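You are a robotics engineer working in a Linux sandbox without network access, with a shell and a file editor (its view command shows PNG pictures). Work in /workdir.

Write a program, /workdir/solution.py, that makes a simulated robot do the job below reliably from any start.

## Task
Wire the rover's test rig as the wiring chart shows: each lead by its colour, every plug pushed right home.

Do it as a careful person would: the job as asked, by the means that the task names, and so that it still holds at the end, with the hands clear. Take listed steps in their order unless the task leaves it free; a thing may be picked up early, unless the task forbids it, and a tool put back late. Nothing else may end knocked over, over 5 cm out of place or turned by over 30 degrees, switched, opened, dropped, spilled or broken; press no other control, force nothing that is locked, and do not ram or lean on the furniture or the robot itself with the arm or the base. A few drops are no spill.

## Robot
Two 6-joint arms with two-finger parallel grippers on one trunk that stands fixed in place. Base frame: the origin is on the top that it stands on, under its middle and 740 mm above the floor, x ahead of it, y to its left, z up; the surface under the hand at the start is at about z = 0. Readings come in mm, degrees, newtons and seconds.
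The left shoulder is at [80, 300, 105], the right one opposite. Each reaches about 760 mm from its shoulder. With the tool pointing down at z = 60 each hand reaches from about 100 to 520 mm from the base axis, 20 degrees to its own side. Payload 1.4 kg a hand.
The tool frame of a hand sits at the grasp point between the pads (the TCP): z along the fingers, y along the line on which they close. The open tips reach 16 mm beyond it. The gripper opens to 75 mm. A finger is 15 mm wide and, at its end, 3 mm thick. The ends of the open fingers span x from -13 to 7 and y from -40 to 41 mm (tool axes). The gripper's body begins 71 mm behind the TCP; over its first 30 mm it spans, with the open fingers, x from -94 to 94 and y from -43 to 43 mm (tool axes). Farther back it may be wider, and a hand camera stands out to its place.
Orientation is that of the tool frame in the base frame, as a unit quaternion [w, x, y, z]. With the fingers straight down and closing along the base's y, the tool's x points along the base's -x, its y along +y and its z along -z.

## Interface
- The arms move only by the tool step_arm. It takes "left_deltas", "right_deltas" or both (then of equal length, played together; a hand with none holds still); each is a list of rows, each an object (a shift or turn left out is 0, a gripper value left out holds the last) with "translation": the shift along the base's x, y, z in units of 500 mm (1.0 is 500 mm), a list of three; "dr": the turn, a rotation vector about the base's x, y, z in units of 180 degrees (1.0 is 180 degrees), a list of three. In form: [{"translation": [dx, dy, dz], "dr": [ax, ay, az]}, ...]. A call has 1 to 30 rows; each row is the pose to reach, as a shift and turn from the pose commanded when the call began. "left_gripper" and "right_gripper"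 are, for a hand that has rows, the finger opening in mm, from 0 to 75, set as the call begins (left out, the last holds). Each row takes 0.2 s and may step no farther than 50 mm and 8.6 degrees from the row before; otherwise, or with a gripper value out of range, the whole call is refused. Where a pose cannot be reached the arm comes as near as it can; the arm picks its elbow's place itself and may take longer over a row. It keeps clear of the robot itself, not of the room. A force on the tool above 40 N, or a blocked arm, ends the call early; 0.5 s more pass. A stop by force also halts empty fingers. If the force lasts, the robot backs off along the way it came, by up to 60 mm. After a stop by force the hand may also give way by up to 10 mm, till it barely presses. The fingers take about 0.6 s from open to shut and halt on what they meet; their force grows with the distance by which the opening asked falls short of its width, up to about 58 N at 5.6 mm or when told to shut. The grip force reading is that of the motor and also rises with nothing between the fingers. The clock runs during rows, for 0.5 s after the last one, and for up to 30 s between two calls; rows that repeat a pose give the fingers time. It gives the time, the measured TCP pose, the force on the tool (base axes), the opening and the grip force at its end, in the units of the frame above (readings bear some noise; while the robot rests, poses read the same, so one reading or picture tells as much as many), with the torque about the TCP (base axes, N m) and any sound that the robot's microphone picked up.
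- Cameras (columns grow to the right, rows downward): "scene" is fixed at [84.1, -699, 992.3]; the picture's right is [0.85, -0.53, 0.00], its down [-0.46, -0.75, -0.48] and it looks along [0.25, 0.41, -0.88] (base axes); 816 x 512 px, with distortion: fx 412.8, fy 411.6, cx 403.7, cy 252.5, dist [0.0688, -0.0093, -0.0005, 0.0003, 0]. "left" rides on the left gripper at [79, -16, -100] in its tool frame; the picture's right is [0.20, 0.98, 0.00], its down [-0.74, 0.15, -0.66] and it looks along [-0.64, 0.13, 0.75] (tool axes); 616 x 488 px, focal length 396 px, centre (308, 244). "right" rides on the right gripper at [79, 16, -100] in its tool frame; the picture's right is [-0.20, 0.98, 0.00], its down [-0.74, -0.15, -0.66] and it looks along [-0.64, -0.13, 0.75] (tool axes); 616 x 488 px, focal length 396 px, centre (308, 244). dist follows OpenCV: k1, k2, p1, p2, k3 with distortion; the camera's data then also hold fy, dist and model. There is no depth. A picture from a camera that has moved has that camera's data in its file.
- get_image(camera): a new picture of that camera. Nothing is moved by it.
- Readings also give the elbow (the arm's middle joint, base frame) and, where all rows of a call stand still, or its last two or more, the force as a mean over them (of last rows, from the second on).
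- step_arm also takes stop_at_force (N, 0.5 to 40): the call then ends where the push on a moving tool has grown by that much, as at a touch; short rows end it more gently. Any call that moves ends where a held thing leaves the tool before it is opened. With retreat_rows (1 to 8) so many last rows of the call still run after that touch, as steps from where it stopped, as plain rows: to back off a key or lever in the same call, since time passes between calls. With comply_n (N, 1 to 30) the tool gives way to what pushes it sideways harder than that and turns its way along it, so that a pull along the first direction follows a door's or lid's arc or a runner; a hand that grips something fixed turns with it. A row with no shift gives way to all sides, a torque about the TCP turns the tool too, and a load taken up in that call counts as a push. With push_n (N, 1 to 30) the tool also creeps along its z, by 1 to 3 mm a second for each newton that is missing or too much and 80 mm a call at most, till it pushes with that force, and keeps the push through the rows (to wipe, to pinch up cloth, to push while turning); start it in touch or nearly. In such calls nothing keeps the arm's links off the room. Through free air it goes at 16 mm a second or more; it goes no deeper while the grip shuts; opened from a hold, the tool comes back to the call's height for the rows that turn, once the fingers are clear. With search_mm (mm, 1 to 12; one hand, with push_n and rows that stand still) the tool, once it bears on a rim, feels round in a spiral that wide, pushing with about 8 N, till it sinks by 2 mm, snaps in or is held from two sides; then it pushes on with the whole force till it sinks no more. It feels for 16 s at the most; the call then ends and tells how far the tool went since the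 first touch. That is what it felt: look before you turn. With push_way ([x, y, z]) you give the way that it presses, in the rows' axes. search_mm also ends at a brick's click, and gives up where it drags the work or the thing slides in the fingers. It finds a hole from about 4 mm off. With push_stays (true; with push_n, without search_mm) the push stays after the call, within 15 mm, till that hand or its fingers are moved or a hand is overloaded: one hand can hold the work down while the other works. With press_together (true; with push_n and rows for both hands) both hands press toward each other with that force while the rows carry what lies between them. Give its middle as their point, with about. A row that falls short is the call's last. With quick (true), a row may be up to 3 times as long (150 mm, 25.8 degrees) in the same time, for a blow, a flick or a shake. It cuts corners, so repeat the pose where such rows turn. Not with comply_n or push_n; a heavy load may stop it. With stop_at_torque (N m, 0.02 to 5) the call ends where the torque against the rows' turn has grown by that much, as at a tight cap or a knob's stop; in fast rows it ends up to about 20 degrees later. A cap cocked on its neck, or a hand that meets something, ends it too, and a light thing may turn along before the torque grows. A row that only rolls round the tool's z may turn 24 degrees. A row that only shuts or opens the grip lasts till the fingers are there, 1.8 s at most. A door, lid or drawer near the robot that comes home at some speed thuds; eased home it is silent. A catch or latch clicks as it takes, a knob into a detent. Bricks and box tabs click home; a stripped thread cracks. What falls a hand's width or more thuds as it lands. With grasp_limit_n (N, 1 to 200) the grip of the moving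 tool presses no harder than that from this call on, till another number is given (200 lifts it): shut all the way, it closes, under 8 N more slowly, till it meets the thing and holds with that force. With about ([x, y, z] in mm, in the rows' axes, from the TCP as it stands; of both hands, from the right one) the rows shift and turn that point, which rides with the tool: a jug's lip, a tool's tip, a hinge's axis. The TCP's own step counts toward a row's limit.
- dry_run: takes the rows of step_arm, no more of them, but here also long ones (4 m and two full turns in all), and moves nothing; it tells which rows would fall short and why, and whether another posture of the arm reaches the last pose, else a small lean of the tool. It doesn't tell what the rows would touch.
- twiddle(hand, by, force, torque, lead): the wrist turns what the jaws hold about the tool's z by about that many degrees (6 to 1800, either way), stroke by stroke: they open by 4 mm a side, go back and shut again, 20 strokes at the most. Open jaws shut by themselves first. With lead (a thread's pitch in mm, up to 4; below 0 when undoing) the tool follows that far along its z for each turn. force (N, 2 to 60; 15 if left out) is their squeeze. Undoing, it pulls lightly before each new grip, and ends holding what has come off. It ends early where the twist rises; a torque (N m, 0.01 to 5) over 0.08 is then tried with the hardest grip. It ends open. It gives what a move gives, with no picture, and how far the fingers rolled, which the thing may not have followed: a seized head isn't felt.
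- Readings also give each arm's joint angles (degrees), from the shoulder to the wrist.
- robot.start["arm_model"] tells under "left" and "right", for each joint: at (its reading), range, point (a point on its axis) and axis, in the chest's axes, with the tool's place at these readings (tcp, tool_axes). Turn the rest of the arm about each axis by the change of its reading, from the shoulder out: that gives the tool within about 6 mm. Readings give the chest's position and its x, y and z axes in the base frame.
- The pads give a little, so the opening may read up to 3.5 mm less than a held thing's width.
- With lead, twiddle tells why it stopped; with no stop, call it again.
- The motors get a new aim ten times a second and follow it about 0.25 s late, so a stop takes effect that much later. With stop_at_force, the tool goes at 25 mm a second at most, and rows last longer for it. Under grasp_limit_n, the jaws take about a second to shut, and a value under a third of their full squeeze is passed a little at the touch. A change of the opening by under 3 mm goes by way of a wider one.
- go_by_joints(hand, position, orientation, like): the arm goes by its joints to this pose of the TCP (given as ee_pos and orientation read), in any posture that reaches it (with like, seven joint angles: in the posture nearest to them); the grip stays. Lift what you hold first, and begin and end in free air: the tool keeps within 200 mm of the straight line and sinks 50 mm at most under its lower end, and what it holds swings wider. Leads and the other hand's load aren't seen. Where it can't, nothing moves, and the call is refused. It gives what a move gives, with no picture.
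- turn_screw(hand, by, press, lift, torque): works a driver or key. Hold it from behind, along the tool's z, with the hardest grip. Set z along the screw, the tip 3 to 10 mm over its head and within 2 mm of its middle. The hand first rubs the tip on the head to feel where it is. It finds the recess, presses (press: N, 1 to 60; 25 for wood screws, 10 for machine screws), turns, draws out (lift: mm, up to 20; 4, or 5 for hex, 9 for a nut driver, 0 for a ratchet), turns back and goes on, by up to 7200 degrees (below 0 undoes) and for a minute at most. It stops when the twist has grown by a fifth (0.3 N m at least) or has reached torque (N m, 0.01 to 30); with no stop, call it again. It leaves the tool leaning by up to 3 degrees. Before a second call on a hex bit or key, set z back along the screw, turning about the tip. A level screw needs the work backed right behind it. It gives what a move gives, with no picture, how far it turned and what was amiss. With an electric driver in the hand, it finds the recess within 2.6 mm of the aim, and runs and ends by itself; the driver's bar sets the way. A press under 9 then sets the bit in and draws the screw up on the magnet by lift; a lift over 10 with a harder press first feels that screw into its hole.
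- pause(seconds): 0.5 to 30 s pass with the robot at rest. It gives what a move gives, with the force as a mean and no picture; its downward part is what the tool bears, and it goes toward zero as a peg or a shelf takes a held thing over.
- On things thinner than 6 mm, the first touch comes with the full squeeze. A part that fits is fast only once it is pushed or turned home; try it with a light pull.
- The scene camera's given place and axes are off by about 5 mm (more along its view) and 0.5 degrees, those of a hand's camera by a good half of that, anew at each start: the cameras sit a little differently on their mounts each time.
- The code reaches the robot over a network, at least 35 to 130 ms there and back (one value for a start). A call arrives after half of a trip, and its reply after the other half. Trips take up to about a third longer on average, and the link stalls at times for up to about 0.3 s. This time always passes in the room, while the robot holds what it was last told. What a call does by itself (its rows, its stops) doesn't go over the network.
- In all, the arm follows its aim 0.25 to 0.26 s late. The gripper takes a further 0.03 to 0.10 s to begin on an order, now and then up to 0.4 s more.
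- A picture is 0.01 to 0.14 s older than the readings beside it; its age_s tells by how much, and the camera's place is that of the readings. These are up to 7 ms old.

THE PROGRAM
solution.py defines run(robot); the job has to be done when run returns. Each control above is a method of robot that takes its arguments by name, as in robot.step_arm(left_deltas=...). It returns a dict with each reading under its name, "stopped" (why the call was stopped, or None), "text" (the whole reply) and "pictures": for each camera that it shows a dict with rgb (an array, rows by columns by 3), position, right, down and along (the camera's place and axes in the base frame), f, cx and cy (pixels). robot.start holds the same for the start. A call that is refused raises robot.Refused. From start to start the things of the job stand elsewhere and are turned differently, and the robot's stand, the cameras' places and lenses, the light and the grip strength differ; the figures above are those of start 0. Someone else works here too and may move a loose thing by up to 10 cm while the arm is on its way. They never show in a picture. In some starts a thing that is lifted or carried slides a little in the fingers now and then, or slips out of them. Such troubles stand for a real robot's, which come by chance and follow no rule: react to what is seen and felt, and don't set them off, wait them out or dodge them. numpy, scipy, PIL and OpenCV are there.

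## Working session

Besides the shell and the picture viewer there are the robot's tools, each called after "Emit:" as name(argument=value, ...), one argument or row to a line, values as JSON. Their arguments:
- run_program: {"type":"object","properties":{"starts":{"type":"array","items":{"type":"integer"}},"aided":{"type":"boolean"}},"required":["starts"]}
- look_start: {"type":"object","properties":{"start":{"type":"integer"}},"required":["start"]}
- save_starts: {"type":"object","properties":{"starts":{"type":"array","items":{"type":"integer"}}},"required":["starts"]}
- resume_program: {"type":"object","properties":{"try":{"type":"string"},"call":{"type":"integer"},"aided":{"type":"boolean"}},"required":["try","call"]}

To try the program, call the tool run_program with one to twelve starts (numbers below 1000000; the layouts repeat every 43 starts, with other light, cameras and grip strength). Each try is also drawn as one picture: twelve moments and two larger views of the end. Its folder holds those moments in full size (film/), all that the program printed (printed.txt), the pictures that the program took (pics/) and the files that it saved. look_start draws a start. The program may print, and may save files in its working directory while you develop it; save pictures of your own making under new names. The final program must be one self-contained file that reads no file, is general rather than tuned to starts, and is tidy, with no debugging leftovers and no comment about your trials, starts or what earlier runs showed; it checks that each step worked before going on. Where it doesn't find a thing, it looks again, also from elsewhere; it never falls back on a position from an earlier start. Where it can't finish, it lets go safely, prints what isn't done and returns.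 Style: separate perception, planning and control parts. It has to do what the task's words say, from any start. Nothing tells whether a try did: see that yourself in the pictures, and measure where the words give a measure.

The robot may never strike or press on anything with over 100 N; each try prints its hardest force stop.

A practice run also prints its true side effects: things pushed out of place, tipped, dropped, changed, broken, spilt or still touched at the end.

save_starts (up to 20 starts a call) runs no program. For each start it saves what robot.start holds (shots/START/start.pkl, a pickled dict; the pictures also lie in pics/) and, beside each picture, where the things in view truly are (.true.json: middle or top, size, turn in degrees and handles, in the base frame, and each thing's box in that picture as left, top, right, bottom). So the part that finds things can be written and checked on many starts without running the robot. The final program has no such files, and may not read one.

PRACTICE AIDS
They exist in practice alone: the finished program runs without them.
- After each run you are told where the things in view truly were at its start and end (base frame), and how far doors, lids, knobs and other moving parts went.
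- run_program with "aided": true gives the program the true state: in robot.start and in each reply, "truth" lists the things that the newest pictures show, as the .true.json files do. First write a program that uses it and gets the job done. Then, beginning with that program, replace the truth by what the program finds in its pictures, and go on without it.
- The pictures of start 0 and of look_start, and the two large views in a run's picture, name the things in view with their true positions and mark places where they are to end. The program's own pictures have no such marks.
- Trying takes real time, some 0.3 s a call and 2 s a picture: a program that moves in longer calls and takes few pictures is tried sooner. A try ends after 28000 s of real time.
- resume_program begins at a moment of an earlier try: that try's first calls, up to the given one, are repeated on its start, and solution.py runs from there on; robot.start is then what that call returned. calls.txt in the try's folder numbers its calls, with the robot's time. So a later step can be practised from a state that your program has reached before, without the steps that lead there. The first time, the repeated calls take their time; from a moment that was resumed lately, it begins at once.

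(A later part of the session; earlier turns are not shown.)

```bash
cd /workdir; cat src/70_scout.py
```

```text
# ======================================================================================
# Control: looking about
# ======================================================================================

class Scout:
    """Moves the hand cameras about, and keeps the room and the calibration up to date with what they see."""

    def __init__(self, arms, room, planner):
        self.arms, self.room, self.planner = arms, room, planner
        self.calibration = room.calibration
        self.marks = RigMarks()
        self.worker = None

    def travel(self, arm, pose, opening=None):
        """Take an empty hand to a pose, with the other arm out of its way."""
        for other in self.arms.values():
            if other is not arm:
                self.park(other)
        arm.follow(self.planner.route(arm.side, arm.joints, arm.joints_for(pose)), opening=opening)

    def visit(self, arm, pose):
        """Take a wide open hand to a pose for a picture; tell whether it got there."""
        try:
            self.travel(arm, pose, 75)
        except Setback:
            return False
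        return True

    def park(self, arm):
        goal = self.planner.aloft(np.zeros(6))
        if np.abs(arm.joints - goal).max() > 4:
            arm.follow(self.planner.route(arm.side, arm.joints, goal))

    def look(self, arm):
        view = arm.look()
        self.register(view)
        return view

    def register(self, view):
        """Correct a view's pose by the rig's marks in it, also if the rig has been moved; tell whether it worked."""
        expected = (view.sample(view.clear, self.room.rig.at(MARKS[None])) > 0.9).sum()
        for reach, *search in ((8, 3), (35, 5), (130, 6), (8, 1), (150, 7, (-40, -20, 20, 40))):
            if expected >= (3 if reach < 20 else 10) and self._take_marks(view, reach, *search):
                return reach < 20 or self._take_marks(view, 8, 3)
        return False

    def _take_marks(self, view, reach, least, turns=(0,)):
        """Calibrate on at least so many marks, sought within reach of the rig as it stands or is turned."""
        guesses = [self.room.rig @ Pose.placing(RIG_MIDDLE, RIG_MIDDLE, rot_z(turn)) for turn in turns]
        marks, pixels = max((self.marks.find(view, rig, reach) for rig in guesses), key=lambda found: len(found[0]))
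        taken = len(marks) >= least and (self.calibration.update(view, marks, pixels) or (
            len(marks) >= 6 and self.calibration.update(view, marks, pixels, rig_moved=True)))
        view.tool = self.calibration.tool(view.side, view.joints)
        return taken

    def measure_cameras(self):
        """Find each camera's place on its hand, from a picture that shows the fingertips against the table."""
        for arm in self.arms.values():
            arm.open(75)
            mount = measure_mount(arm.look())
            for turn, reach in ((0, 170), (-35, 170), (35, 170), (60, 200), (20, 260)):
                if mount is not None:
                    break
                facing = MIRROR[arm.side] * turn
                self.visit(arm, Pose(FOOT[arm.side] + level(facing) * reach + UP * 135, hand_axes(facing, 0)))
                mount = measure_mount(arm.look())
            arm.mount = mount or arm.mount

    def find_rig(self):
        """Look over the table between the arms till the sockets show."""
        for (turn, reach, tilt), side in product(((25, 215, 8), (5, 260, 10), (50, 250, 10), (25, 150, 0),
                                                  (30, 320, 15), (-20, 230, 8)), reversed(SIDES)):
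            arm, facing = self.arms[side], MIRROR[side] * turn
            self.calibration.start_over(Pose(FOOT[side] + level(facing) * (reach + 15), rot_z(-90)))
            self.visit(arm, Pose(FOOT[side] + level(facing) * reach + UP * (140 + tilt), hand_axes(facing, tilt)))
            if self._lock_on(arm.look(), 6) and self._make_sure_of_rig():
                return
        raise GiveUp("the rig was not found")

    def _lock_on(self, view, least):
        """Place the rig by at least so many of its sockets, and make the nearer arm the worker."""
        if not all(self._take_marks(view, *search) for search in ((150, 6), (35, 6), (8, least))):
            return False
        self.worker = min(self.arms.values(), key=lambda arm: norm(FOOT[arm.side] - self.room.rig.p))
        return True

    def _make_sure_of_rig(self):
        """Up to seven sockets can pass for their neighbours, so more than that must show in one picture."""
        arm, rig = self.worker, self.room.rig
        for u, distance in ((0, 220), (-66, 240), (66, 240), (0, 290)):
            self.calibration.start_over(rig)
            pose = self.planner.viewpoint(arm.side, arm.mount, rig.at(vec(u, 20, TOP + 5)), distance,
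                                          heading(rig.R[:, 1]))
            if pose is not None and self.visit(arm, pose):
                view = arm.look()
                if self._lock_on(view, 8):
                    self.marks.learn(view, self.room.rig)
                    return True
        return False

    def rig_views(self, stations, tilt=0):
        """The worker's registered pictures of the rig; a station is a spot on it, a distance and a turn."""
        worker = self.worker
        for u, v, distance, turn in stations:
            rig = self.room.rig
            pose = self.planner.viewpoint(worker.side, worker.mount, rig.at(vec(u, v, TOP + 5)), distance,
                                          heading(rig.R[:, 1]) + turn, tilt)
            if pose is not None and self.visit(worker, pose):
                view = worker.look()
                if self.register(view):
                    yield view

    def calibrate(self):
        for view in self.rig_views(((-75, 45, 175, 25), (75, 45, 175, -25), (0, 30, 170, -50), (0, 30, 170, 50))):
            self.marks.learn(view, self.room.rig)

    def find_rig_again(self):
        stations = ((0, 20, 250, 0), (0, -50, 290, 0), (-70, -10, 300, 25), (70, -10, 300, -25), (0, -100, 340, 0))
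        next(self.rig_views(stations, 10), None)

    def seated_gaps(self):
        """How far each seated plug stands proud of its socket; None for one that is not made out."""
        evidence = {socket: [] for socket in self.room.seated}
        for view in self.rig_views(((-70, 30, 200, 15), (-30, 50, 200, -25), (0, 20, 200, 0), (30, 50, 200, 25),
                                    (70, 30, 200, -15)), 20):
            for socket, colour in self.room.seated.items():
                evidence[socket].append(gap_evidence(view, colour, self.room.rig.at(SOCKETS[socket])))
        return {socket: standing_gap(seen) for socket, seen in evidence.items()}

    def gap_seen(self, arm, socket):
        """How far a plug stands proud, as the camera sees it from where it is; None if it is not made out."""
        view = arm.look()
        if not self.register(view):
            return None
        return standing_gap([gap_evidence(view, self.room.seated[socket], self.room.rig.at(SOCKETS[socket]))])

    def look_under(self, socket):
        """The gap under a seated plug as it is seen from close by, and the lead that lies at its foot.

        White cannot be told from the labels, so it is suspected where no other colour shows.
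        """
        (u, v, _), colour = SOCKETS[socket], self.room.seated[socket]
        views = list(self.rig_views([(u, v + 15, 165, turn) for turn in (-35, 0, 35)], 20))
        hole, others = self.room.rig.at(SOCKETS[socket]), set(self.room.seated.values()) - {colour}
        lead = lead_at_foot(views, others - {"white"}, hole) or ("white" if "white" in others else None)
        return standing_gap([gap_evidence(view, colour, hole) for view in views]), lead

    def calibrate_helper(self):
        helper = next(arm for arm in self.arms.values() if arm is not self.worker)
        for u, distance in ((50, 220), (20, 290)):
            spot = self.room.rig.at(vec(u * MIRROR[helper.side], 35, TOP + 5))
            pose = self.planner.viewpoint(helper.side, helper.mount, spot, distance)
            if pose is not None and self.visit(helper, pose):
                self.look(helper)

    def read_chart(self):
        """Look at the chart from one place after another till the colour of each of its dots has been seen twice."""
        arm, votes = self.worker, np.zeros((len(CHART_DOTS), len(COLOURS)))
        for distance, turn in product((380, 440, 320), (0, -15, 15, -30, 30)):
            chart = self.room.chart or self.room.likely_chart
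            pose = self.planner.viewpoint(arm.side, arm.mount, chart.at(vec(0, -45, 150)), distance,
                                          heading(chart.R[:, 1]) + turn, 50)
            if pose is None or not self.visit(arm, pose):
                continue
            view = self.look(arm)
            chart = find_chart(view, self.room.likely_chart)
            seen = dot_votes(view, chart)
            if seen is not None:
                self.room.chart, votes = chart, votes + seen
            if wiring_of(votes, 2):
                break
        wiring = wiring_of(votes, 1)
        if wiring is None:
            raise GiveUp("the chart could not be read")
        return wiring

    def sight_plugs(self, view, colour):
        """Note the loose plugs of a colour that a picture shows, and forget those that it should show and does not."""
        tethered = self.room.anchor(colour) is not None
        found = [plug for plug in find_plugs(view, colour, self.room.is_open, tethered)
                 if self.room.in_sight(view.camera.p, plug.middle) and self.room.trouble(plug) < 3]
        kept = [plug for plug in self.room.plugs[colour]
                if all(norm(plug.middle - new.middle) > 45 for new in found)
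                and not (shows(view, plug) and norm(plug.middle - view.camera.p) < 300)]
        self.room.plugs[colour] = sorted(found + kept, key=lambda plug: -plug.score)[:1 if tethered else 2]
        return found

    def search(self, colours, spots, distance=290):
        """Look at one spot after another till each colour is found; a lead is followed from one end to the other."""
        seen = np.full((1, 3), np.inf)
        while True:
            known = [self.room.plugs[colour] for colour in colours]
            far_ends = [ends[0].point(GRIP_SPOT + LEAD_LENGTH) for ends in known
                        if len(ends) == 1 and self.room.anchor(ends[0].colour) is None]
            spot = next((spot for spot in far_ends + ([] if all(known) else spots) if spot[0] > 20
                         and self.room.is_open(spot) and np.linalg.norm((seen - spot)[:, :2], axis=1).min() > 25), None)
            if spot is None:
                return
            seen = np.vstack([seen, spot])
            view = self.view_of(spot, distance)
            if view is not None:
                seen = np.vstack([seen, self._covered(view)])
                for colour in colours:
                    self.sight_plugs(view, colour)

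    def view_of(self, spot, distance):
        """A picture of a spot by the handier arm; None if neither gets one."""
        for arm in sorted(self.arms.values(), key=lambda a: norm(FOOT[a.side] - spot) - 120 * (a is self.worker)):
            pose = self.planner.viewpoint(arm.side, arm.mount, spot, distance)
            if pose is not None and self.visit(arm, pose):
                return self.look(arm)
        return None

    @staticmethod
    def _covered(view):
        """Spots on the table that a picture shows well, with room round them."""
        spots = grid(np.arange(0, ROOM_BACK, 30), np.arange(-900, 901, 30), BODY_RADIUS).reshape(-1, 3)
        around = spots[:, None] + np.array([level(yaw) * 62 for yaw in range(0, 360, 45)])
        near = np.linalg.norm(spots - view.camera.p, axis=1) < 410
        return spots[near & (view.sample(view.clear, around).min(axis=1) > 0.5)]

    def tether_spots(self, socket, likely):
        """Spots where the free end of a seated lead may lie, the likeliest first."""
        anchor = self.room.rig.at(SOCKETS[socket] * vec(1, 1, 0))
        spots = [anchor + level(yaw) * TETHER + UP * 15 for yaw in range(0, 360, 15)]
        return sorted(spots, key=lambda spot: norm(spot - likely))[:11]

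    def table_spots(self):
        """Spots all over the table, those beside the rig first."""
        middle = self.room.rig.p[1]
        rounds = (((330, 460), (400,)), ((330, 460), (540, 260)), ((230, 560), (400, 260, 540)),
                  ((330, 460, 560, 230), (130, 660)), ((0, 120), (150, 260, 400, 540)))
        return [vec(x, middle + wing * aside, BODY_RADIUS)
                for asides, xs in rounds for wing in (-1, 1) for aside in asides for x in xs]
```

```bash
cd /workdir; cat src/35_held.py src/52_planner.py
```

```text
# ======================================================================================
# Perception: a plug in the hand
# ======================================================================================
# A held plug is told in the tool's frame. Its slant is the angle from the fingers to its pin,
# above zero toward the camera.

GRIP_POINT = vec(1, 0, 10.5)      # between the pads
TIP_BALL, FRONT_RIM = PIN_RADIUS - PIN_LENGTH, 0.8
# Edges as the camera sees them from behind: place, radius, angle round from the camera's side, and kind.
FLANK, RIM, BALL = range(3)
EDGES = np.array([(s, r, way * 90, FLANK) for way in (-1, 1) for s, r in
                  [(s, 6) for s in range(2, 25, 3)] + [(31, 3.2), (33, 2.95), (35, 2.7), (-11, 1.75), (-9, 1.75)]]
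                 + [(FRONT_RIM, 6, angle, RIM) for angle in range(-66, 67, 11)]
                 + [(28, 4.5, angle, RIM) for angle in (-110, -60, -30, 0, 30, 60, 110)]
                 + [(36, 2.55, angle, RIM) for angle in (-120, -40, 0, 40, 120)]
                 + [(TIP_BALL, PIN_RADIUS, angle, BALL) for angle in (-55, -30, -10, 10, 30, 55)])
GAPS = np.arange(-1.5, 7, 0.25)


def slant_of(held):
    return float(angle_of(held.axis[0], held.axis[2]))


def grip_spot(held):
    """How far behind its front the pads hold a plug."""
    return GRIP_SPOT + (held.middle - GRIP_POINT) @ held.axis


def uprighted(axes, held):
    """The tool axes nearest to these that point a held plug straight down."""
    return rot(np.degrees(np.cross(axes @ held.axis, -UP))) @ axes


def edge_pixels(view, middles, axes):
    """For each of many placings of a plug in the hand, pixels on its edges and the outward normals there."""
    behind, radius, angle, kind = EDGES.T[:, :, None]
    axis = axes[:, None]
    centres = middles[:, None] + (GRIP_SPOT - behind) * axis
    sight = units(centres - view.mount.p)
    aside = units(np.cross(sight, axis))
    spindle = np.where(kind == BALL, sight, axis)
    radial = cos(angle) * np.cross(aside, spindle) + sin(angle) * aside
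    points = centres + radius * radial
    pixels = view.project(points, view.mount)
    tangents = np.where(kind == FLANK, axis, np.cross(spindle, radial))
    normals = units(view.project(points + 0.1 * tangents, view.mount) - pixels)[..., ::-1] * vec(1, -1)
    outward = (normals * (pixels - view.project(centres, view.mount))).sum(axis=-1, keepdims=True) > 0
    return pixels, np.where(outward, normals, -normals)


def edge_strength(views, pixels, normals, step):
    """The change of colour across edges at these pixels, as a mean over pictures."""
    return np.mean([np.linalg.norm(read(view.smooth, pixels + step * normals)
                                   - read(view.smooth, pixels - step * normals), axis=-1) for view in views], axis=0)


def edge_match(view, held):
    """How strongly a picture shows the edges of a held plug."""
    return np.minimum(edge_strength([view], *edge_pixels(view, held.middle[None], held.axis[None]), 0.7), 30).mean()


def fit_held(views, colour, pivot, doubt, slants=range(-24, 57, 4), slide=14):
    """A plug that sits alike in all these pictures: within about `doubt` of the pivot, and `slide` along its axis.

    Its score is the share of its edges that are seen.
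    """
    sight = unit((pivot - views[0].mount.p) * vec(1, 0, 1))

    def placed(x):
        slant, along, aside, skew, away = np.atleast_2d(x).T[:, :, None]
        axes = sin(slant) * vec(1, 0, 0) + cos(slant) * UP + sin(skew) * vec(0, 1, 0)
        return pivot + along * axes + aside * vec(0, 1, 0) + away * doubt * sight, axes

    aways = (-1.5, 0, 1.5) if doubt > 1 else (0,)
    tries = np.array(list(product(slants, np.arange(-slide, slide, 0.7), (-0.8, 0, 0.8), [0], aways)))
    scores = [np.minimum(edge_strength(views, *edge_pixels(views[0], *placed(some)), 1.5), 40).mean(axis=1)
              for some in np.split(tries, len(slants))]
    x = tries[np.argmax(scores)]
    for reach in (3, 2, 1.5, 1.5):
        (pixels,), (normals,) = edge_pixels(views[0], *placed(x))
        offsets = np.linspace(-reach, reach, 31)
        profiles = edge_strength(views, pixels + offsets[:, None, None] * normals, normals, 0.7)
        best = offsets[profiles.argmax(axis=0)]
        weights = ramp(profiles.max(axis=0), 4, 20) * (np.abs(best) < reach)

        def misfit(x):
            misses = ((edge_pixels(views[0], *placed(x))[0][0] - pixels) * normals).sum(axis=1) - best
            return np.r_[weights * misses / 0.6, x[2:]]
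        x = least_squares(misfit, x, loss="soft_l1").x
    (middle,), (axis,) = placed(x)
    return Plug(colour, middle, unit(axis), float((weights * (np.abs(best) < 1.2)).mean()))


def gap_evidence(view, colour, hole):
    """How well a picture shows a plug that stands proud of its socket by each of the GAPS.

    Edges count twice where they are of the plug's own colour, and no other lead lies before them.
    """
    places = np.array(list(product((-0.5, 0, 0.5), GAPS)))
    middles = hole + np.outer(places[:, 0], view.tool.R[:, 1]) + np.outer(places[:, 1] + GRIP_SPOT, UP)
    pixels, normals = edge_pixels(view, view.tool.local(middles), np.tile(-view.tool.R[2], (len(places), 1)))

    def at(image, outward=0.):
        return read(image, pixels + outward * normals)

    others = np.max([colour_map(view, other) for other in COLOURS if other not in (colour, "white")], axis=0)
    own = at(1 - others if colour == "white" else colour_map(view, colour), -2) * (1 - at(others, 2))
    blend = view.light @ np.float32(BLENDS[colour])
    outline = own * np.tanh(2 * np.maximum(at(blend, -1) - at(blend, 1), 0))
    crease = own * ramp(np.linalg.norm(at(view.light, -0.8) - at(view.light, 0.8), axis=-1), 0.05, 0.35)
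    plain = 0.7 * ramp(edge_strength([view], pixels, normals, 0.8), 5, 40)
    behind, _, angle, kind = EDGES.T
    front, rear = behind == FRONT_RIM, (behind > FRONT_RIM) & (kind == RIM)
    parts = ((outline + plain, front), (crease, rear & (np.abs(angle) < 90)), (outline, rear & (np.abs(angle) > 90)),
             (outline / 2 + plain, behind > FRONT_RIM))
    scores = sum((seen * at(view.clear))[:, edges].mean(axis=1) for seen, edges in parts)
    return scores.reshape(-1, len(GAPS)).max(axis=0)


def standing_gap(evidence):
    """How far a plug stands proud of its socket, by the evidence of some pictures; None if it is not made out."""
    shown = [scores for scores in evidence if scores.max() > 1.5]
    return float(GAPS[np.argmax(np.sum(shown, axis=0))]) if shown else None


def lead_at_foot(views, colours, hole):
    """Which of these colours shows in all pictures round the foot of a seated plug, or None."""
    ring = np.array([[level(yaw) * radius + UP * 1.7 for yaw in range(0, 360, 10)] for radius in range(7, 15, 2)])
    seen, shown = np.full(ring.shape[:2], 0.5), dict.fromkeys(colours, 0.)
    for view in views:
        sight = view.camera.p - hole - ring
        rays = ring + np.multiply.outer(np.arange(0, 33, 4), sight / sight[..., 2:])
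        past_plug = np.linalg.norm(rays[..., :2], axis=-1).min(axis=0) > BODY_RADIUS + 0.5
        seen += past_plug * view.sample(view.clear, hole + ring)
        for colour in colours:
            shown[colour] += past_plug * view.sample(colour_map(view, colour), hole + ring)
    shares = {colour: np.mean((shown[colour] / seen) ** 2) for colour in colours}
    return max((colour for colour in colours if shares[colour] > 0.025), key=shares.get, default=None)


# ======================================================================================
# Planning: poses and ways
# ======================================================================================
# A plug is picked up at a slant well below zero, and swivelled in the grip till the camera
# sees its pin and a hand that is tilted a little holds it upright.

WORK_SLANTS, PICK_SLANTS = (-6, 42), (-70, -61)      # the latter: the least, and the best
STANDING_SLANT = 12               # at which a plug in a socket is gripped
STRAIGHTEST = 45                  # at a straighter elbow, the joints' friction reads as a great force
TETHER, TAUT = 200, 235           # how far from its socket a lead's free end lies, and how far it can be taken
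SWIVEL_TETHER = 200               # how far from there it can be stood upright
HANG_HEIGHT, UPRIGHT_HANG_HEIGHT = 335, 255     # of a hand from which a lead just hangs clear of the table
PIVOT = vec(3, 0, 10.5)           # where a swivelled plug's axis passes between the pads
SWIVEL_RADIUS, FIRST_TILT, LAST_LEAN = 26, -11, 20


@dataclass
class Grasp:
    side: str
    tilt: float
    pin_away: bool
    for_work: bool = True
    cost: float = 0.

    def pose(self, plug):
        return Pose.placing(GRIP_POINT, plug.middle, hand_axes(plug.yaw + (0 if self.pin_away else 180), self.tilt))

    def slant(self, plug):
        return self.tilt + (plug.dip - 90 if self.pin_away else 90 - plug.dip)


@dataclass
class Swivel:
    """The hand's way round a pin that bears on the foot of an upright face of the rig.

    The hand first goes ahead till the plug is nearly upright, and then tilts about the plug.
    """
    corner: np.ndarray
    yaw: float
    slant: float
    last_tilt: float

    def poses(self):
        first_lean = max(FIRST_TILT - self.slant, LAST_LEAN + 6)
        first_tilt = self.slant + first_lean
        stages = ([(lean, first_tilt) for lean in np.arange(first_lean, LAST_LEAN + 3, -8)]
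                  + [(LAST_LEAN, tilt) for tilt in np.linspace(first_tilt, self.last_tilt, 7)])
        tip = self.corner - level(self.yaw) * PIN_RADIUS + UP * 5.5
        return [Pose.placing(PIVOT, tip - SWIVEL_RADIUS * plug_axis(self.yaw, 90 - lean), hand_axes(self.yaw, tilt))
                for lean, tilt in stages]


@dataclass
class Layout:
    """How a lead is laid out: the socket that is filled first, how the other end is to lie, and where it lands."""
    socket: int
    free_end: Plug
    landing: np.ndarray


class Planner:
    """Chooses poses and ways that the arms can take. A little chance makes a second try differ from the first."""

    def __init__(self, room):
        self.room, self.calibration = room, room.calibration
        self.chance = np.random.default_rng(0)

    def joints(self, side, pose, gap=2., in_passing=False, opening=GRIP_OPENING):
        """The joint readings for a pose that the arm can take with this gap round it, else None."""
        q = self.calibration.joints(side, pose)
        if q is None or min((q - JOINT_MIN).min(), (JOINT_MAX - q).min()) < 3.5 or q[2] < STRAIGHTEST:
            return None
        if norm(skeleton(side, q)[0][3, :2] - FOOT[side][:2]) < 45:
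            return None
        room, headroom = self.room.gaps(side, q, opening=opening)
        return q if room >= gap and (headroom >= 0 or not in_passing) else None

    def can(self, side, *poses, **room):
        return all(self.joints(side, pose, **room) is not None for pose in poses)

    def cheapest(self, options, allowed, dither=0.3):
        """The cheapest of some (cost, option) pairs that is allowed, or None."""
        ranked = sorted(options, key=lambda option: option[0] + dither * self.chance.random())
        return next((option for _, option in ranked if allowed(option)), None)

    @staticmethod
    def aloft(q):
        """The joints of the arm drawn up and in, facing the way it does."""
        return vec(q[0], -2, 72, 80, 90, q[5])

    @staticmethod
    def hoisted(q):
        """The joints of the arm held so high that a lead hangs clear of everything."""
        return vec(q[0], -4, 52, 50, 90, 0)

    def route(self, side, start, goal, towed=None):
        """Joint waypoints up from the start, across, and down to the goal; low for a hand that tows a lead."""
        detours = [] if towed else [[]]
        for height in (60, 90, 120, 150) if towed else (70, 120, 170, 210):
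            up, down = (self.raised(side, q, height) for q in (start, goal))
            detours += [[up, down], [up, (up + down) / 2 + vec(0, 12, -16, 4, 0, 0), down]]
        if not towed:
            detours += [[up, *map(self.aloft, ends), down] for ends in ([goal], [start], [start, goal])]
        best, least = None, np.inf
        for detour in detours:
            risk = self._risk(side, [start, *detour, goal], towed)
            if risk < 0.9 * least - 30:
                best, least = detour, risk
            if least < 30:
                break
        return [*best, goal]

    def _risk(self, side, way, towed):
        """How much room a way lacks, summed over its length."""
        points = np.vstack([np.linspace(a, b, 3 + int(np.abs(b - a).max() / 3)) for a, b in zip(way, way[1:])])
        spots = np.array([forward(side, q).p for q in points])
        gap, headroom = np.array([self.room.gaps(side, q, towed is not None) for q in points]).T
        lack = 30 * np.maximum(-gap, 0) + 2 * np.maximum(8 - gap, 0) + np.maximum(-headroom, 0)
        anchor = self.room.anchor(towed)
        if anchor is not None:
            lack += np.maximum(np.linalg.norm(spots - self.room.rig.at(SOCKETS[anchor] + 10 * UP), axis=1) - TAUT, 0)
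        steps = np.linalg.norm(np.diff(spots, axis=0), axis=1) + np.abs(np.diff(points, axis=0)).max(axis=1)
        return (lack[1:] + lack[:-1]) @ steps / 2

    def raised(self, side, q, height):
        """The joints of the tool raised to a height, or as near it as the arm allows, tilting it if need be."""
        pose = self.calibration.tool(side, q)
        tries = (self.joints(side, Pose(pose.p + UP * rise, pose.R @ rot_y(tilt)), gap)
                 for gap in (0, -20) for rise in np.arange(height - pose.p[2], 0, -25) for tilt in (0, -8, 8, -16, 16))
        return next((higher for higher in tries if higher is not None), q)

    def hanging(self, side, landing, height=HANG_HEIGHT):
        """The joints at which a held lead hangs over a spot, or as near it as the arm reaches; else None."""
        spots = [landing + unit(FOOT[side] - landing) * nearer for nearer in (0, 35, 70, 105)]
        tries = (self.joints(side, Pose(spot + height * UP, hand_axes(heading(spot - FOOT[side]), tilt)), 10)
                 for spot in spots if self.room.is_open(spot) for tilt in (50, 62, 38, 75, 25))
        return next((q for q in tries if q is not None), None)

    def viewpoint(self, side, mount, spot, distance, facing=None, best_tilt=0):
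        """A pose whose camera sees a spot beyond the fingertips, from about this far."""
        sight = mount.R @ unit(vec(0, -0.3, 1))
        ahead = heading(spot - FOOT[side]) if facing is None else facing
        options = [(abs(np.log(far)) * 5 + abs(tilt - best_tilt) / 14 + abs(turn) / (70 if facing is None else 25),
                    Pose.placing(mount.p + sight * distance * far, spot, hand_axes(ahead + turn, tilt)))
                   for far in (0.8, 1, 1.2, 1.5) for tilt in (-10, 0, 10, 20, 30, 42, 54)
                   for turn in (0, -25, 25, -50, 50, -80, 80, -120, 120, 180)]
        return self.cheapest(options, lambda pose: (
            pose.p[2] > 50 and self.joints(side, pose, 12, True) is not None
            and self.room.in_sight(pose.at(mount.p), spot)))

    def grasp(self, side, plug, for_work, ways=(True, False)):
        """The best way for an arm to pick a plug up, or None. For work, its pin must point away from the camera.

        A plug that has given trouble is taken with less room round the fingers.
        """
        best_tilt, gap = PICK_SLANTS[1] + 90 - 0.6 * plug.dip, 2 - 3 * min(self.room.trouble(plug), 2)
        options = []
        for pin_away, tilt in product((True,) if for_work else ways, (-18, -9, 0, 7, 14, 22, 28, 34)):
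            grasp = Grasp(side, tilt, pin_away, for_work)
            grasp.cost = abs(tilt - (best_tilt if for_work else 5)) / (10 if for_work else 30)
            if not for_work or grasp.slant(plug) > PICK_SLANTS[0]:
                options.append((grasp.cost, grasp))

        def allowed(grasp):
            pose = grasp.pose(plug)
            return self.can(side, *[pose.shifted(UP * rise) for rise in (0, 50)], gap=gap)
        return self.cheapest(options, allowed)

    def regrasp(self, grasp, plug):
        """The same kind of grasp, for a plug that is now known better."""
        return self.grasp(grasp.side, plug, grasp.for_work, (grasp.pin_away,))

    def swivel(self, side, slant, layout, tethered):
        """Where a plug that is held at this slant is best swivelled: near where its lead lies, and near its socket."""
        rig = self.room.rig
        faces = [(vec(u, HUB_FRONT, PLATE_TOP + 3), 90) for u in range(-72, 73, 18)]
        for way in (-1, 1):
            faces += [(vec(way * u, PLATE_FRONT, 0), 90) for u in (120, 135, 150)]
            faces += [(vec(way * u, BOX_FRONT, PLATE_TOP + 3), 90) for u in (128, 140)]
            faces += [(vec(way * PLATE_HALF, v, 0), 90 + 90 * way) for v in (-20, 10, 35)]
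        options = []
        for (corner, facing), turn, tilt in product(faces, (0, -15, 15, -28, 28), (35, 31, 39, 27)):
            least = PICK_SLANTS[1 if corner[2] else 0]      # over the plate, the fingers cannot begin any lower
            swivel = Swivel(rig.at(corner), heading(rig.R[:, 0]) + facing + turn, max(slant, least), tilt)
            span = norm((corner - SOCKETS[layout.socket])[:2])
            cost = (norm(swivel.corner - layout.free_end.middle) / 120 + max(0, span - 110) / 25
                    + (turn / 16) ** 2 + abs(35 - tilt) / 8)
            options += [(cost, swivel)] if span < SWIVEL_TETHER or not tethered else []

        def allowed(swivel):
            poses = swivel.poses()
            return self.can(side, poses[-1], poses[0], poses[-7], poses[0].shifted(UP * 40),
                            poses[-1].shifted(UP * 25), opening=SOCKET_OPENING)
        return self.cheapest(options, allowed)

    def layout(self, side, colour, sockets):
        """The layout that leaves a lead's second plug easy to pick up, else any that can be made, else None."""
        def possible(layout):
            return self.hanging(side, layout.landing) is not None

        def handy(layout):
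            return (possible(layout) and self._graspable(side, layout.free_end)
                    and self.swivel(side, PICK_SLANTS[0], layout, True) is not None)
        options = self._layouts(colour, sockets)
        return self.cheapest(options, handy, 0.6) or self.cheapest(options, possible, 2)

    def _layouts(self, colour, sockets):
        """The layouts with their costs. Beside the rig there is more room than before it.

        As the held plug is taken to the rig's front, the other one is drawn that way and turns.
        A lead that hangs from a device ends up twisted and curls over the hub, so the hub is filled first.
        """
        rig, room = self.room.rig, self.room
        twisted = 8 if room.free_near(sockets) else 1.5
        seated = rig.at(SOCKETS[[socket for socket in room.seated if socket not in sockets]] * vec(1, 1, 0))
        options = []
        for socket, yaw in product(sockets, range(0, 360, 10)):
            anchor, drift = rig.at(SOCKETS[socket] * vec(1, 1, 0)), 12 * level(yaw) @ rig.R[:, 0]
            end = Plug(colour, anchor + level(yaw - drift) * TETHER + UP * BODY_RADIUS, level(yaw + 2 * drift))
            gap = room.distances(end.point([-40, 0, 50])).min()
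            crossed = (line_distances(seated, anchor, end.middle) < 30).sum()
            from_feet = min(norm(end.middle - foot) for foot in FOOT.values())
            u, v, _ = rig.local(end.middle)
            cost = (max(0, 60 - gap) / 15 + max(0, 40 - room.crowding(colour, end.middle)) / 25 + crossed
                    + np.clip((PLATE_HALF + 70 - abs(u)) / 20, 0, 3.5) + abs(v - 10) / 100
                    + max(0, 240 - from_feet) / 25 + 2 * room.trouble(end, 70) + twisted * (socket not in HUB))
            options += [(cost, Layout(socket, end, anchor + level(yaw) * (TAUT + 40)))] if gap > 10 else []
        return options

    def rearrangement(self, worker, end, socket):
        """For a seated lead whose free end the worker cannot take: how to pick that up, and the new layout."""
        grasps = [self.grasp(side, end, False, (pin_away,)) for side, pin_away in product(SIDES, (True, False))]
        options = []
        for (cost, layout), grasp, turn in product(self._layouts(end.colour, [socket]), filter(None, grasps),
                                                   (0, -25, 25, -50, 50)):
            laid = Plug(end.colour, layout.free_end.middle, level(layout.free_end.yaw + turn))
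            cost += grasp.cost + norm(laid.middle - end.middle) / 60 + abs(turn) / 30 + (grasp.side != worker)
            if 30 < norm(laid.middle - end.middle) < 1.5 * TETHER:
                options.append((cost, (grasp, Layout(socket, laid, layout.landing))))
        return self.cheapest(options, lambda option: (
            self._can_lay(option[0], option[1].free_end) and self._graspable(worker, option[1].free_end)))

    def _can_lay(self, grasp, laid):
        pose = grasp.pose(laid)
        ends = laid.point([-PIN_LENGTH, 50])
        return (self.room.is_open(ends).all() and ends[:, 0].min() > TABLE_FRONT + 70
                and self.room.distances(ends[:1])[0] > 25 and self.can(grasp.side, pose, pose.shifted(UP * 50)))

    def _graspable(self, side, plug):
        """Whether a plug can be taken for work, also if it comes to lie a little otherwise."""
        return all(self.grasp(side, Plug(plug.colour, plug.middle + plug.axis * shift, level(plug.yaw + turn)), True)
                   for shift, turn in ((-20, -18), (-20, 18), (25, -18), (25, 18)))

    def upright(self, side, mount, held, socket):
        """Tool axes that hold a plug upright over a socket, with room to spare and the rig's marks in sight."""
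        rig = self.room.rig
        hole = rig.at(SOCKETS[socket])
        options = []
        for turn, lean in product(range(-75, 76, 15), (0, -3, 3)):
            axes = hand_axes(heading(rig.R[:, 1]) + turn, slant_of(held) + lean)
            camera = Pose.placing(held.tip, hole, axes) @ mount
            seen = camera.local(rig.at(MARKS))
            in_sight = (np.abs(seen[:, :2] / seen[:, 2:] + vec(0, 0.2)) < vec(0.68, 0.36)).all(axis=1).sum()
            twist = abs(wrap(heading(rig.R[:, 1]) + turn - heading(hole - FOOT[side])))
            cramp = max(0, 125 - norm((camera.p - FOOT[side])[:2]))
            options.append((abs(turn) / 40 + twist / 60 + abs(lean) + max(0, 8 - in_sight) / 4 + cramp / 8, axes))
        for gap in (2, -3, -8):
            axes = self.cheapest(options, lambda axes: self.can(
                side, *[Pose.placing(held.tip, hole + UP * rise, axes) for rise in (-PIN_LENGTH, 5, 30)],
                gap=gap, opening=SOCKET_OPENING))
            if axes is not None:
                return axes
        return None

    def stroke(self, side, socket, angle):
        """Tool axes from which a plug can be turned in its socket by the most of an angle, and that much; or None."""
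        rig, way = self.room.rig, np.sign(angle)
        turns = way * np.arange(-60, 61, 10)
        axes = [hand_axes(heading(rig.R[:, 1]) + turn, STANDING_SLANT) for turn in turns]
        with self.room.without(socket):
            free = [self.can(side, *[Pose.placing(GRIP_POINT, rig.at(SOCKETS[socket]) + UP * (GRIP_SPOT + rise), R)
                                     for rise in (0, 32)], gap=1, opening=SOCKET_OPENING) for R in axes]
        options = [(abs(abs(angle) - 10 * (last - first)) + abs(turns[first] + turns[last]) / 8,
                    (axes[first], turns[last] - turns[first]))
                   for first, last in combinations(range(len(turns)), 2) if all(free[first:last + 1])]
        return self.cheapest(options, lambda option: abs(option[1]) > 20)

    def relay(self, worker, ends):
        """For a lead that the worker cannot take: which end to move, how, and where to lay it."""
        rig = self.room.rig
        options = []
        for side, end in product(SIDES, ends):
            grasp = self.grasp(side, end, False)
            if grasp is None:
                continue
            other = next((e for e in ends if e is not end), None)
            tail = other.middle if other else end.point(GRIP_SPOT + LEAD_LENGTH)
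            wing = np.sign(rig.local(end.middle)[0])
            for u, v, yaw in product(range(230, 500, 45), range(-190, 260, 45), range(0, 360, 20)):
                laid = Plug(end.colour, rig.at(vec(wing * u, v, BODY_RADIUS)), level(yaw))
                back = tail - laid.middle
                dragged = Plug(end.colour, laid.middle + unit(back) * min(norm(back), LEAD_LENGTH), unit(back))
                cost = (grasp.cost + norm(laid.middle - end.middle) / 150 + abs(wrap(yaw - heading(-back))) / 30
                        + max(0, LEAD_LENGTH - 20 - norm(back)) / 40 + (u - 230) / 300
                        + max(0, 20 - self.room.crowding(end.colour, end.middle)) / 8 + 2 * self.room.trouble(end))
                options.append((cost, (end, grasp, laid, dragged if norm(back) > LEAD_LENGTH + 40 else None)))

        def handy(plug):
            further = Plug(plug.colour, plug.middle + 25 * unit(plug.middle - FOOT[worker]) * vec(1, 1, 0), plug.axis)
            turned = [Plug(plug.colour, plug.middle, level(plug.yaw + turn)) for turn in (-20, 20)]
            return (self.room.crowding(plug.colour, plug.middle) > 35 and not self.room.trouble(plug) and all(
                self.can(worker, Grasp(worker, 28, True).pose(p).shifted(UP * 30)) for p in [further] + turned))

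        def possible(option):
            return self._can_lay(*option[1:3])

        def helpful(option):
            return possible(option) and any(plug is not None and handy(plug) for plug in option[2:])

        halfway = [(norm(option[2].middle - FOOT[worker]) / 100 + cost / 3, option) for cost, option in options]
        return self.cheapest(options, helpful) or self.cheapest(halfway, possible, 2)
```

```bash
cd /workdir; cat src/60_arm.py src/50_room.py
```

```text
# ======================================================================================
# Control: the arms
# ======================================================================================

class Setback(Exception):
    """A step that did not work out; the job looks again and tries anew."""


class Snag(Setback):
    """The held lead has caught on the hand, and would drag the rig along."""


class GiveUp(Exception):
    """Something without which the job cannot go on."""


class Link:
    """The robot, with its latest readings and the sounds heard so far."""

    def __init__(self, robot):
        self.robot = robot
        self.reply = robot.start
        self.sounds = []

    def call(self, control, **arguments):
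        try:
            reply = getattr(self.robot, control)(**arguments)
        except self.robot.Refused as refusal:
            raise Setback(f"a call was refused: {refusal}") from refusal
        self.sounds += [line for line in reply.get("text", "").splitlines() if "heard" in line]
        if control != "get_image":
            self.reply = reply
        return reply

    def count(self, sound):
        return sum(line.count(sound) for line in self.sounds)


class Arm:
    """Moves one arm through true poses, leading each joint by the lag that its friction causes."""

    LAG = vec(0.4, 0.9, 0.95, 1.0, 0.9, 0.75)
    ROW_SHIFT, ROW_TURN, ROWS = 40, 7.5, 30

    def __init__(self, link, side, calibration):
        self.link, self.side, self.calibration = link, side, calibration
        start = link.robot.start
        self.given_mount = tool_reading(start, side).inverse() @ camera_reading(start["pictures"][side])
        self.mount = self.given_mount
        self.command = self.joints
        self.yield_here()

    @property
    def joints(self):
        return inverse(self.side, tool_reading(self.link.reply, self.side))

    @property
    def pose(self):
        return self.calibration.tool(self.side, self.joints)

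    @property
    def opening(self):
        return self.link.reply[self.side + "_gripper_width"]

    @property
    def squeeze(self):
        return self.link.reply[self.side + "_finger_force"]

    def joints_for(self, pose):
        q = self.calibration.joints(self.side, pose)
        if q is None:
            raise Setback("a pose is out of reach")
        return q

    def look(self):
        picture = self.link.call("get_image", camera=self.side)["pictures"][self.side]
        joints = inverse(self.side, camera_reading(picture) @ self.given_mount.inverse())
        view = View(picture, self.side, joints, self.mount, self.opening)
        view.tool = self.calibration.tool(self.side, joints)
        return view

    def yield_here(self):
        """Make the pose that the arm is in the commanded one."""
        reply, here = self.link.reply, self.joints
        with suppress(Setback):
            self.link.call("go_by_joints", hand=self.side, position=list(reply[self.side + "_ee_pos"]),
                           orientation=list(reply[self.side + "_orientation"]))
            self.command = here

    def play(self, commands, opening=None, **options):
        """Send joint commands, a row for each at the least."""
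        rows = []
        commands = [np.clip(command, JOINT_MIN + 1, JOINT_MAX - 1) for command in commands]
        for start, end in zip([self.command] + commands, commands):
            rows += self._rows_between(start, end)
        for first in range(0, len(rows), self.ROWS):
            batch = rows[first:first + self.ROWS]
            arguments = {self.side + "_deltas": self._deltas(batch), **options}
            if opening is not None:
                arguments[self.side + "_gripper"] = opening
            reply = self.link.call("step_arm", **arguments)
            self.command = self.joints if reply["stopped"] else batch[-1]
            if reply["stopped"] or "out of reach" in reply["text"]:
                self.yield_here()
                raise Setback(f"the {self.side} arm was stopped: {reply['stopped'] or 'out of reach'}")

    def rest(self, rows=2, opening=None, **options):
        self.play([self.command] * rows, opening, **options)

    def follow(self, targets, load=0., **options):
        """Go through joint readings, with a `load` added to the commands."""
        q = self.joints
        lead = np.clip(self.command - q, -self.LAG, self.LAG)
        commands = []
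        for target in targets:
            moved = np.abs(target - q) > 0.08
            lead = np.where(moved, self.LAG * np.sign(target - q), lead)
            q = np.where(moved, target, q)
            commands.append(target + lead + load)
        self.play(commands + commands[-1:] * 2, **options)

    def line(self, goal, about=ORIGIN, step=25, **options):
        """Go straight, by `step` a row."""
        start = self.pose
        count = 1 + int(max(norm(goal.at(about) - start.at(about)) / step, norm(turn_of(goal.R @ start.R.T)) / 6))
        self.follow([self.joints_for(start.towards(goal, (i + 1) / count, about)) for i in range(count)], **options)

    def settle(self, goal, about=ORIGIN, within=1.2):
        """Take out what the last move fell short by."""
        target = self.joints_for(goal)
        for _ in range(3):
            if norm(self.pose.at(about) - goal.at(about)) < within:
                return
            miss = target - self.joints
            taut = (self.command - self.joints) * np.sign(miss) > 0.5 * self.LAG
            command = np.where(taut, self.command + miss, target + 0.8 * self.LAG * np.sign(miss))
            self.play([np.where(np.abs(miss) < 0.1, self.command, command)] * 2)

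    def loading(self, point, force):
        """The command beyond the joints' readings that presses a point of the tool on with this force."""
        torque = np.degrees(jacobian(self.side, self.joints, point)).T @ force / 1000
        return np.degrees(torque / STIFFNESS)

    def press(self, point, way, axes):
        """Push a point of the tool along a way, harder and harder, till the caller has had enough.

        After each step, this yields its force and how far the point went in it.
        """
        start, gone = self.pose.at(point), 0.
        for force in (3, 7, 11, 15, 19):
            goal = Pose.placing(point, start + way * (gone + 2.5), axes)
            self.follow([self.joints_for(goal)], load=self.loading(point, way * force))
            before, gone = gone, (self.pose.at(point) - start) @ way
            yield force, gone - before

    def relax(self):
        self.play([self.joints] * 2)

    def open(self, opening):
        self.rest(3, opening, grasp_limit_n=200)

    def grip_firmly(self):
        self.rest(4, 0, grasp_limit_n=200)

    def grip_gently(self):
        """Close slowly on something that stands fast, and only then grip it firmly."""
        self.rest(8, 0, grasp_limit_n=6)
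        self.grip_firmly()

    def grip_lightly(self):
        """Ease a firm grip, so that a plug can swivel between the pads."""
        for _ in range(4):
            self.rest(3, grasp_limit_n=1)
            if self.squeeze < 7.5:
                return
            self.grip_firmly()
        raise Setback("the grip would not ease")

    @property
    def holds_plug(self):
        return 9 < self.opening < 12.8

    def _rows_between(self, start, end):
        count = 1
        while True:
            joints = [start + (end - start) * i / count for i in range(count + 1)]
            poses = [forward(self.side, q) for q in joints]
            worst = max(max(norm(b.p - a.p) / self.ROW_SHIFT, norm(turn_of(b.R @ a.R.T)) / self.ROW_TURN)
                        for a, b in zip(poses, poses[1:]))
            if worst <= 1:
                return joints[1:]
            count = int(count * worst) + 1

    def _deltas(self, rows):
        start = forward(self.side, self.command)
        return [{"translation": list((pose.p - start.p) / 500), "dr": list(turn_of(pose.R @ start.R.T) / 180)}
                for pose in (forward(self.side, q) for q in rows)]


# ======================================================================================
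# Planning: the room
# ======================================================================================

LEAD_LENGTH = 292                 # from one plug's grip spot to the other's
ARCH_TOP, TOWING_TOP = 170, 105   # over seated leads, an empty hand and one that tows stay this high
ROOM_LEFT, ROOM_BACK = 600, 725   # the side wall from the rig's middle, the back wall from the robot
TABLE_FRONT = -30
POSTS = [(ORIGIN, 62, 80), (ORIGIN, 30, 900)] + [(FOOT[side], 66, 125) for side in SIDES]
GRIP_OPENING, SOCKET_OPENING = 28, 21     # round a plug on the table, and round one on the rig
BOX_FRONT = 54
RIG_BOXES = ([((-PLATE_HALF, PLATE_FRONT, 0), (PLATE_HALF, PLATE_BACK, PLATE_TOP)),
              ((-HUB_HALF, HUB_FRONT, 0), (HUB_HALF, HUB_BACK, TOP))]
             + [((u - 23, BOX_FRONT, 0), (u + 23, 150, 43)) for u in SOCKETS[5:, 0]])
FINGER_BALLS = np.array([[2, 1, 13, 3], [-5, 1, 13, 3], [-4, 2, 0, 7], [-18, 2, -3, 8], [-4, 4, -18, 10],
                         [-32, 3, -15, 9], [-46, 4, -27, 11], [-8, 9, -42, 15], [-60, 5, -40, 13]], float)
PARKED_ARM = np.array([[(-100, -100, 0), (100, 100, 450)], [(0, -85, 230), (350, 85, 450)]], float)
HAND_BALLS = np.array([[x, y, -76, 24] for x in (-74, -42, -10) for y in (-22, 22)] + [[-44, 0, -120, 48]], float)


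def box_distances(points, boxes):
    """Each point's distance from the nearest of some boxes, below zero inside."""
    low, high = np.array(boxes, float).transpose(1, 0, 2)
    beyond = np.maximum(low - points[:, None], points[:, None] - high)
    return (np.linalg.norm(np.maximum(beyond, 0), axis=2) + np.minimum(beyond.max(axis=2), 0)).min(axis=1)


def line_distances(points, start, end):
    shares = np.clip((points - start) @ (end - start) / max(norm(end - start), 1) ** 2, 0, 1)
    return np.linalg.norm(points - start - np.outer(shares, end - start), axis=1)


def post_distances(points, foot, radius, height):
    out, over = np.linalg.norm(points[:, :2] - foot[:2], axis=1) - radius, points[:, 2] - height
    return np.hypot(np.maximum(out, 0), np.maximum(over, 0)) + np.minimum(np.maximum(out, over), 0)


class Room:
    """What stands on the table, as far as it is known."""

    def __init__(self, calibration):
        self.calibration = calibration
        self.chart = None
        self.seated = {}
        self.plugs = {colour: [] for colour in COLOURS}
        self.troubles = {colour: [] for colour in COLOURS}

    @property
    def rig(self):
        return self.calibration.rig

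    @property
    def likely_chart(self):
        """The chart stands behind the rig and faces the robot."""
        x, y, _ = self.rig.at(RIG_MIDDLE)
        return chart_pose(x + 185, y, -90)

    def anchor(self, colour):
        """The socket that holds this lead, or None."""
        return next((socket for socket, held in self.seated.items() if held == colour), None)

    @contextmanager
    def without(self, socket):
        """The room as it is for a hand that is to grip the plug in a socket."""
        seated, self.seated = self.seated, {other: held for other, held in self.seated.items() if other != socket}
        try:
            yield
        finally:
            self.seated = seated

    @property
    def side_wall(self):
        """How far left there is surely room: the wall stands clear of the rig, and of every lead."""
        return max([self.rig.p[1] + ROOM_LEFT] + [end.middle[1] + 65 for ends in self.plugs.values() for end in ends])

    def is_open(self, spots):
        """Whether each spot is on the open table, where a loose plug can lie."""
        spots = np.reshape(spots, (-1, 3)) * vec(1, 1, 0)
        gaps = [box_distances(self.rig.local(spots), RIG_BOXES), self._chart_distances(spots) - 10,
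                self._post_distances(spots), spots[:, 0] - TABLE_FRONT, ROOM_BACK - spots[:, 0],
                self.rig.p[1] + ROOM_LEFT + 60 - spots[:, 1]]
        return np.min(gaps, axis=0) > 10

    def in_sight(self, eye, spot):
        points = np.linspace(eye, spot + 5 * UP, 50)
        return np.min([self._chart_distances(points), self._rig_distances(points, 1), self._post_distances(points)]) > 0

    def distances(self, points):
        """How far points are from the rig with its seated plugs, the chart, the walls and the robot's posts."""
        return np.min([self._rig_distances(points), self._chart_distances(points) - 12, self._post_distances(points),
                       self.side_wall - points[:, 1], ROOM_BACK - points[:, 0]], axis=0)

    def gaps(self, side, q, towing=False, opening=GRIP_OPENING):
        """The gap round an arm, and how far it is over the leads on the table and on the rig."""
        fingers = FINGER_BALLS + vec(0, BODY_RADIUS if towing else opening / 2, 0, 0)
        hand = np.vstack([fingers, fingers * vec(1, -1, 1, 1), HAND_BALLS, vec(86, 17 * MIRROR[side], -108, 26)])
        (shoulder, elbow, knuckle, wrist), tool = skeleton(side, q)
        true_tool = self.calibration.tool(side, q)
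        middles = np.vstack([true_tool.at(hand[:, :3]), elbow, (elbow + knuckle) / 2, knuckle, wrist])
        radii = np.r_[hand[:, 3], 55, 35, 50, 45]
        other_arm = PARKED_ARM + FOOT[side] * vec(1, -1, 1)
        over_table = middles[:, 2] - radii
        as_read = tool.at(hand[:, :3])
        own_body = np.minimum(line_distances(as_read, shoulder, elbow) - 35, self._post_distances(as_read) - 5)
        gap = min((np.minimum(self.distances(middles), box_distances(middles, other_arm)) - radii).min(),
                  (own_body - hand[:, 3]).min(),
                  (over_table + np.where(radii < 20, 20, 0)).min())
        headroom = over_table.min() - 15
        if towing:
            plug = true_tool.at(GRIP_POINT[None])
            headroom = min(headroom, min(self.distances(plug)[0], plug[0, 2] - 5) - 34)
        if self.seated:
            ends = SOCKETS[list(self.seated)]
            arches = [(ends.min(axis=0) - 15, np.r_[ends.max(axis=0)[:2] + 15, TOWING_TOP if towing else ARCH_TOP])]
            headroom = min(headroom, (box_distances(self.rig.local(middles), arches) - radii).min())
        return float(gap), float(headroom)

    def free_near(self, sockets):
        """Whether a lead in these sockets could fall over another socket that is still free."""
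        free = [i for i in range(len(SOCKETS)) if i not in self.seated and i not in sockets]
        return bool((line_distances(SOCKETS[free], SOCKETS[sockets[0]], SOCKETS[sockets[-1]]) < 100).any())

    def crowding(self, colour, spot):
        """How far a spot is from the other loose leads."""
        points = [np.linspace(ends[0].tip, ends[-1].tip if len(ends) > 1 else ends[0].point(200), 60)
                  for other, ends in self.plugs.items() if other != colour and ends]
        return np.linalg.norm(np.vstack(points)[:, :2] - spot[:2], axis=1).min() if points else np.inf

    def note_trouble(self, plug):
        self.troubles[plug.colour].append(plug.middle)

    def trouble(self, plug, within=30):
        """How often a plug of this colour could not be taken at about this spot."""
        return sum(norm(spot - plug.middle) < within for spot in self.troubles[plug.colour])

    def _rig_distances(self, points, first_box=0):
        plugs = [(SOCKETS[i] - 7, SOCKETS[i] + vec(7, 7, 38)) for i in self.seated]
        return box_distances(self.rig.local(points), RIG_BOXES[first_box:] + plugs)

    @staticmethod
    def _post_distances(points):
        return np.min([post_distances(points, *post) for post in POSTS], axis=0)

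    def _chart_distances(self, points):
        if self.chart is None:
            return box_distances(self.likely_chart.local(points), [((-300, -25, -99), (300, 200, CHART_HEIGHT))])
        return box_distances(self.chart.local(points), [((-CHART_HALF, 0, -99), (CHART_HALF, 170, CHART_HEIGHT))])
```

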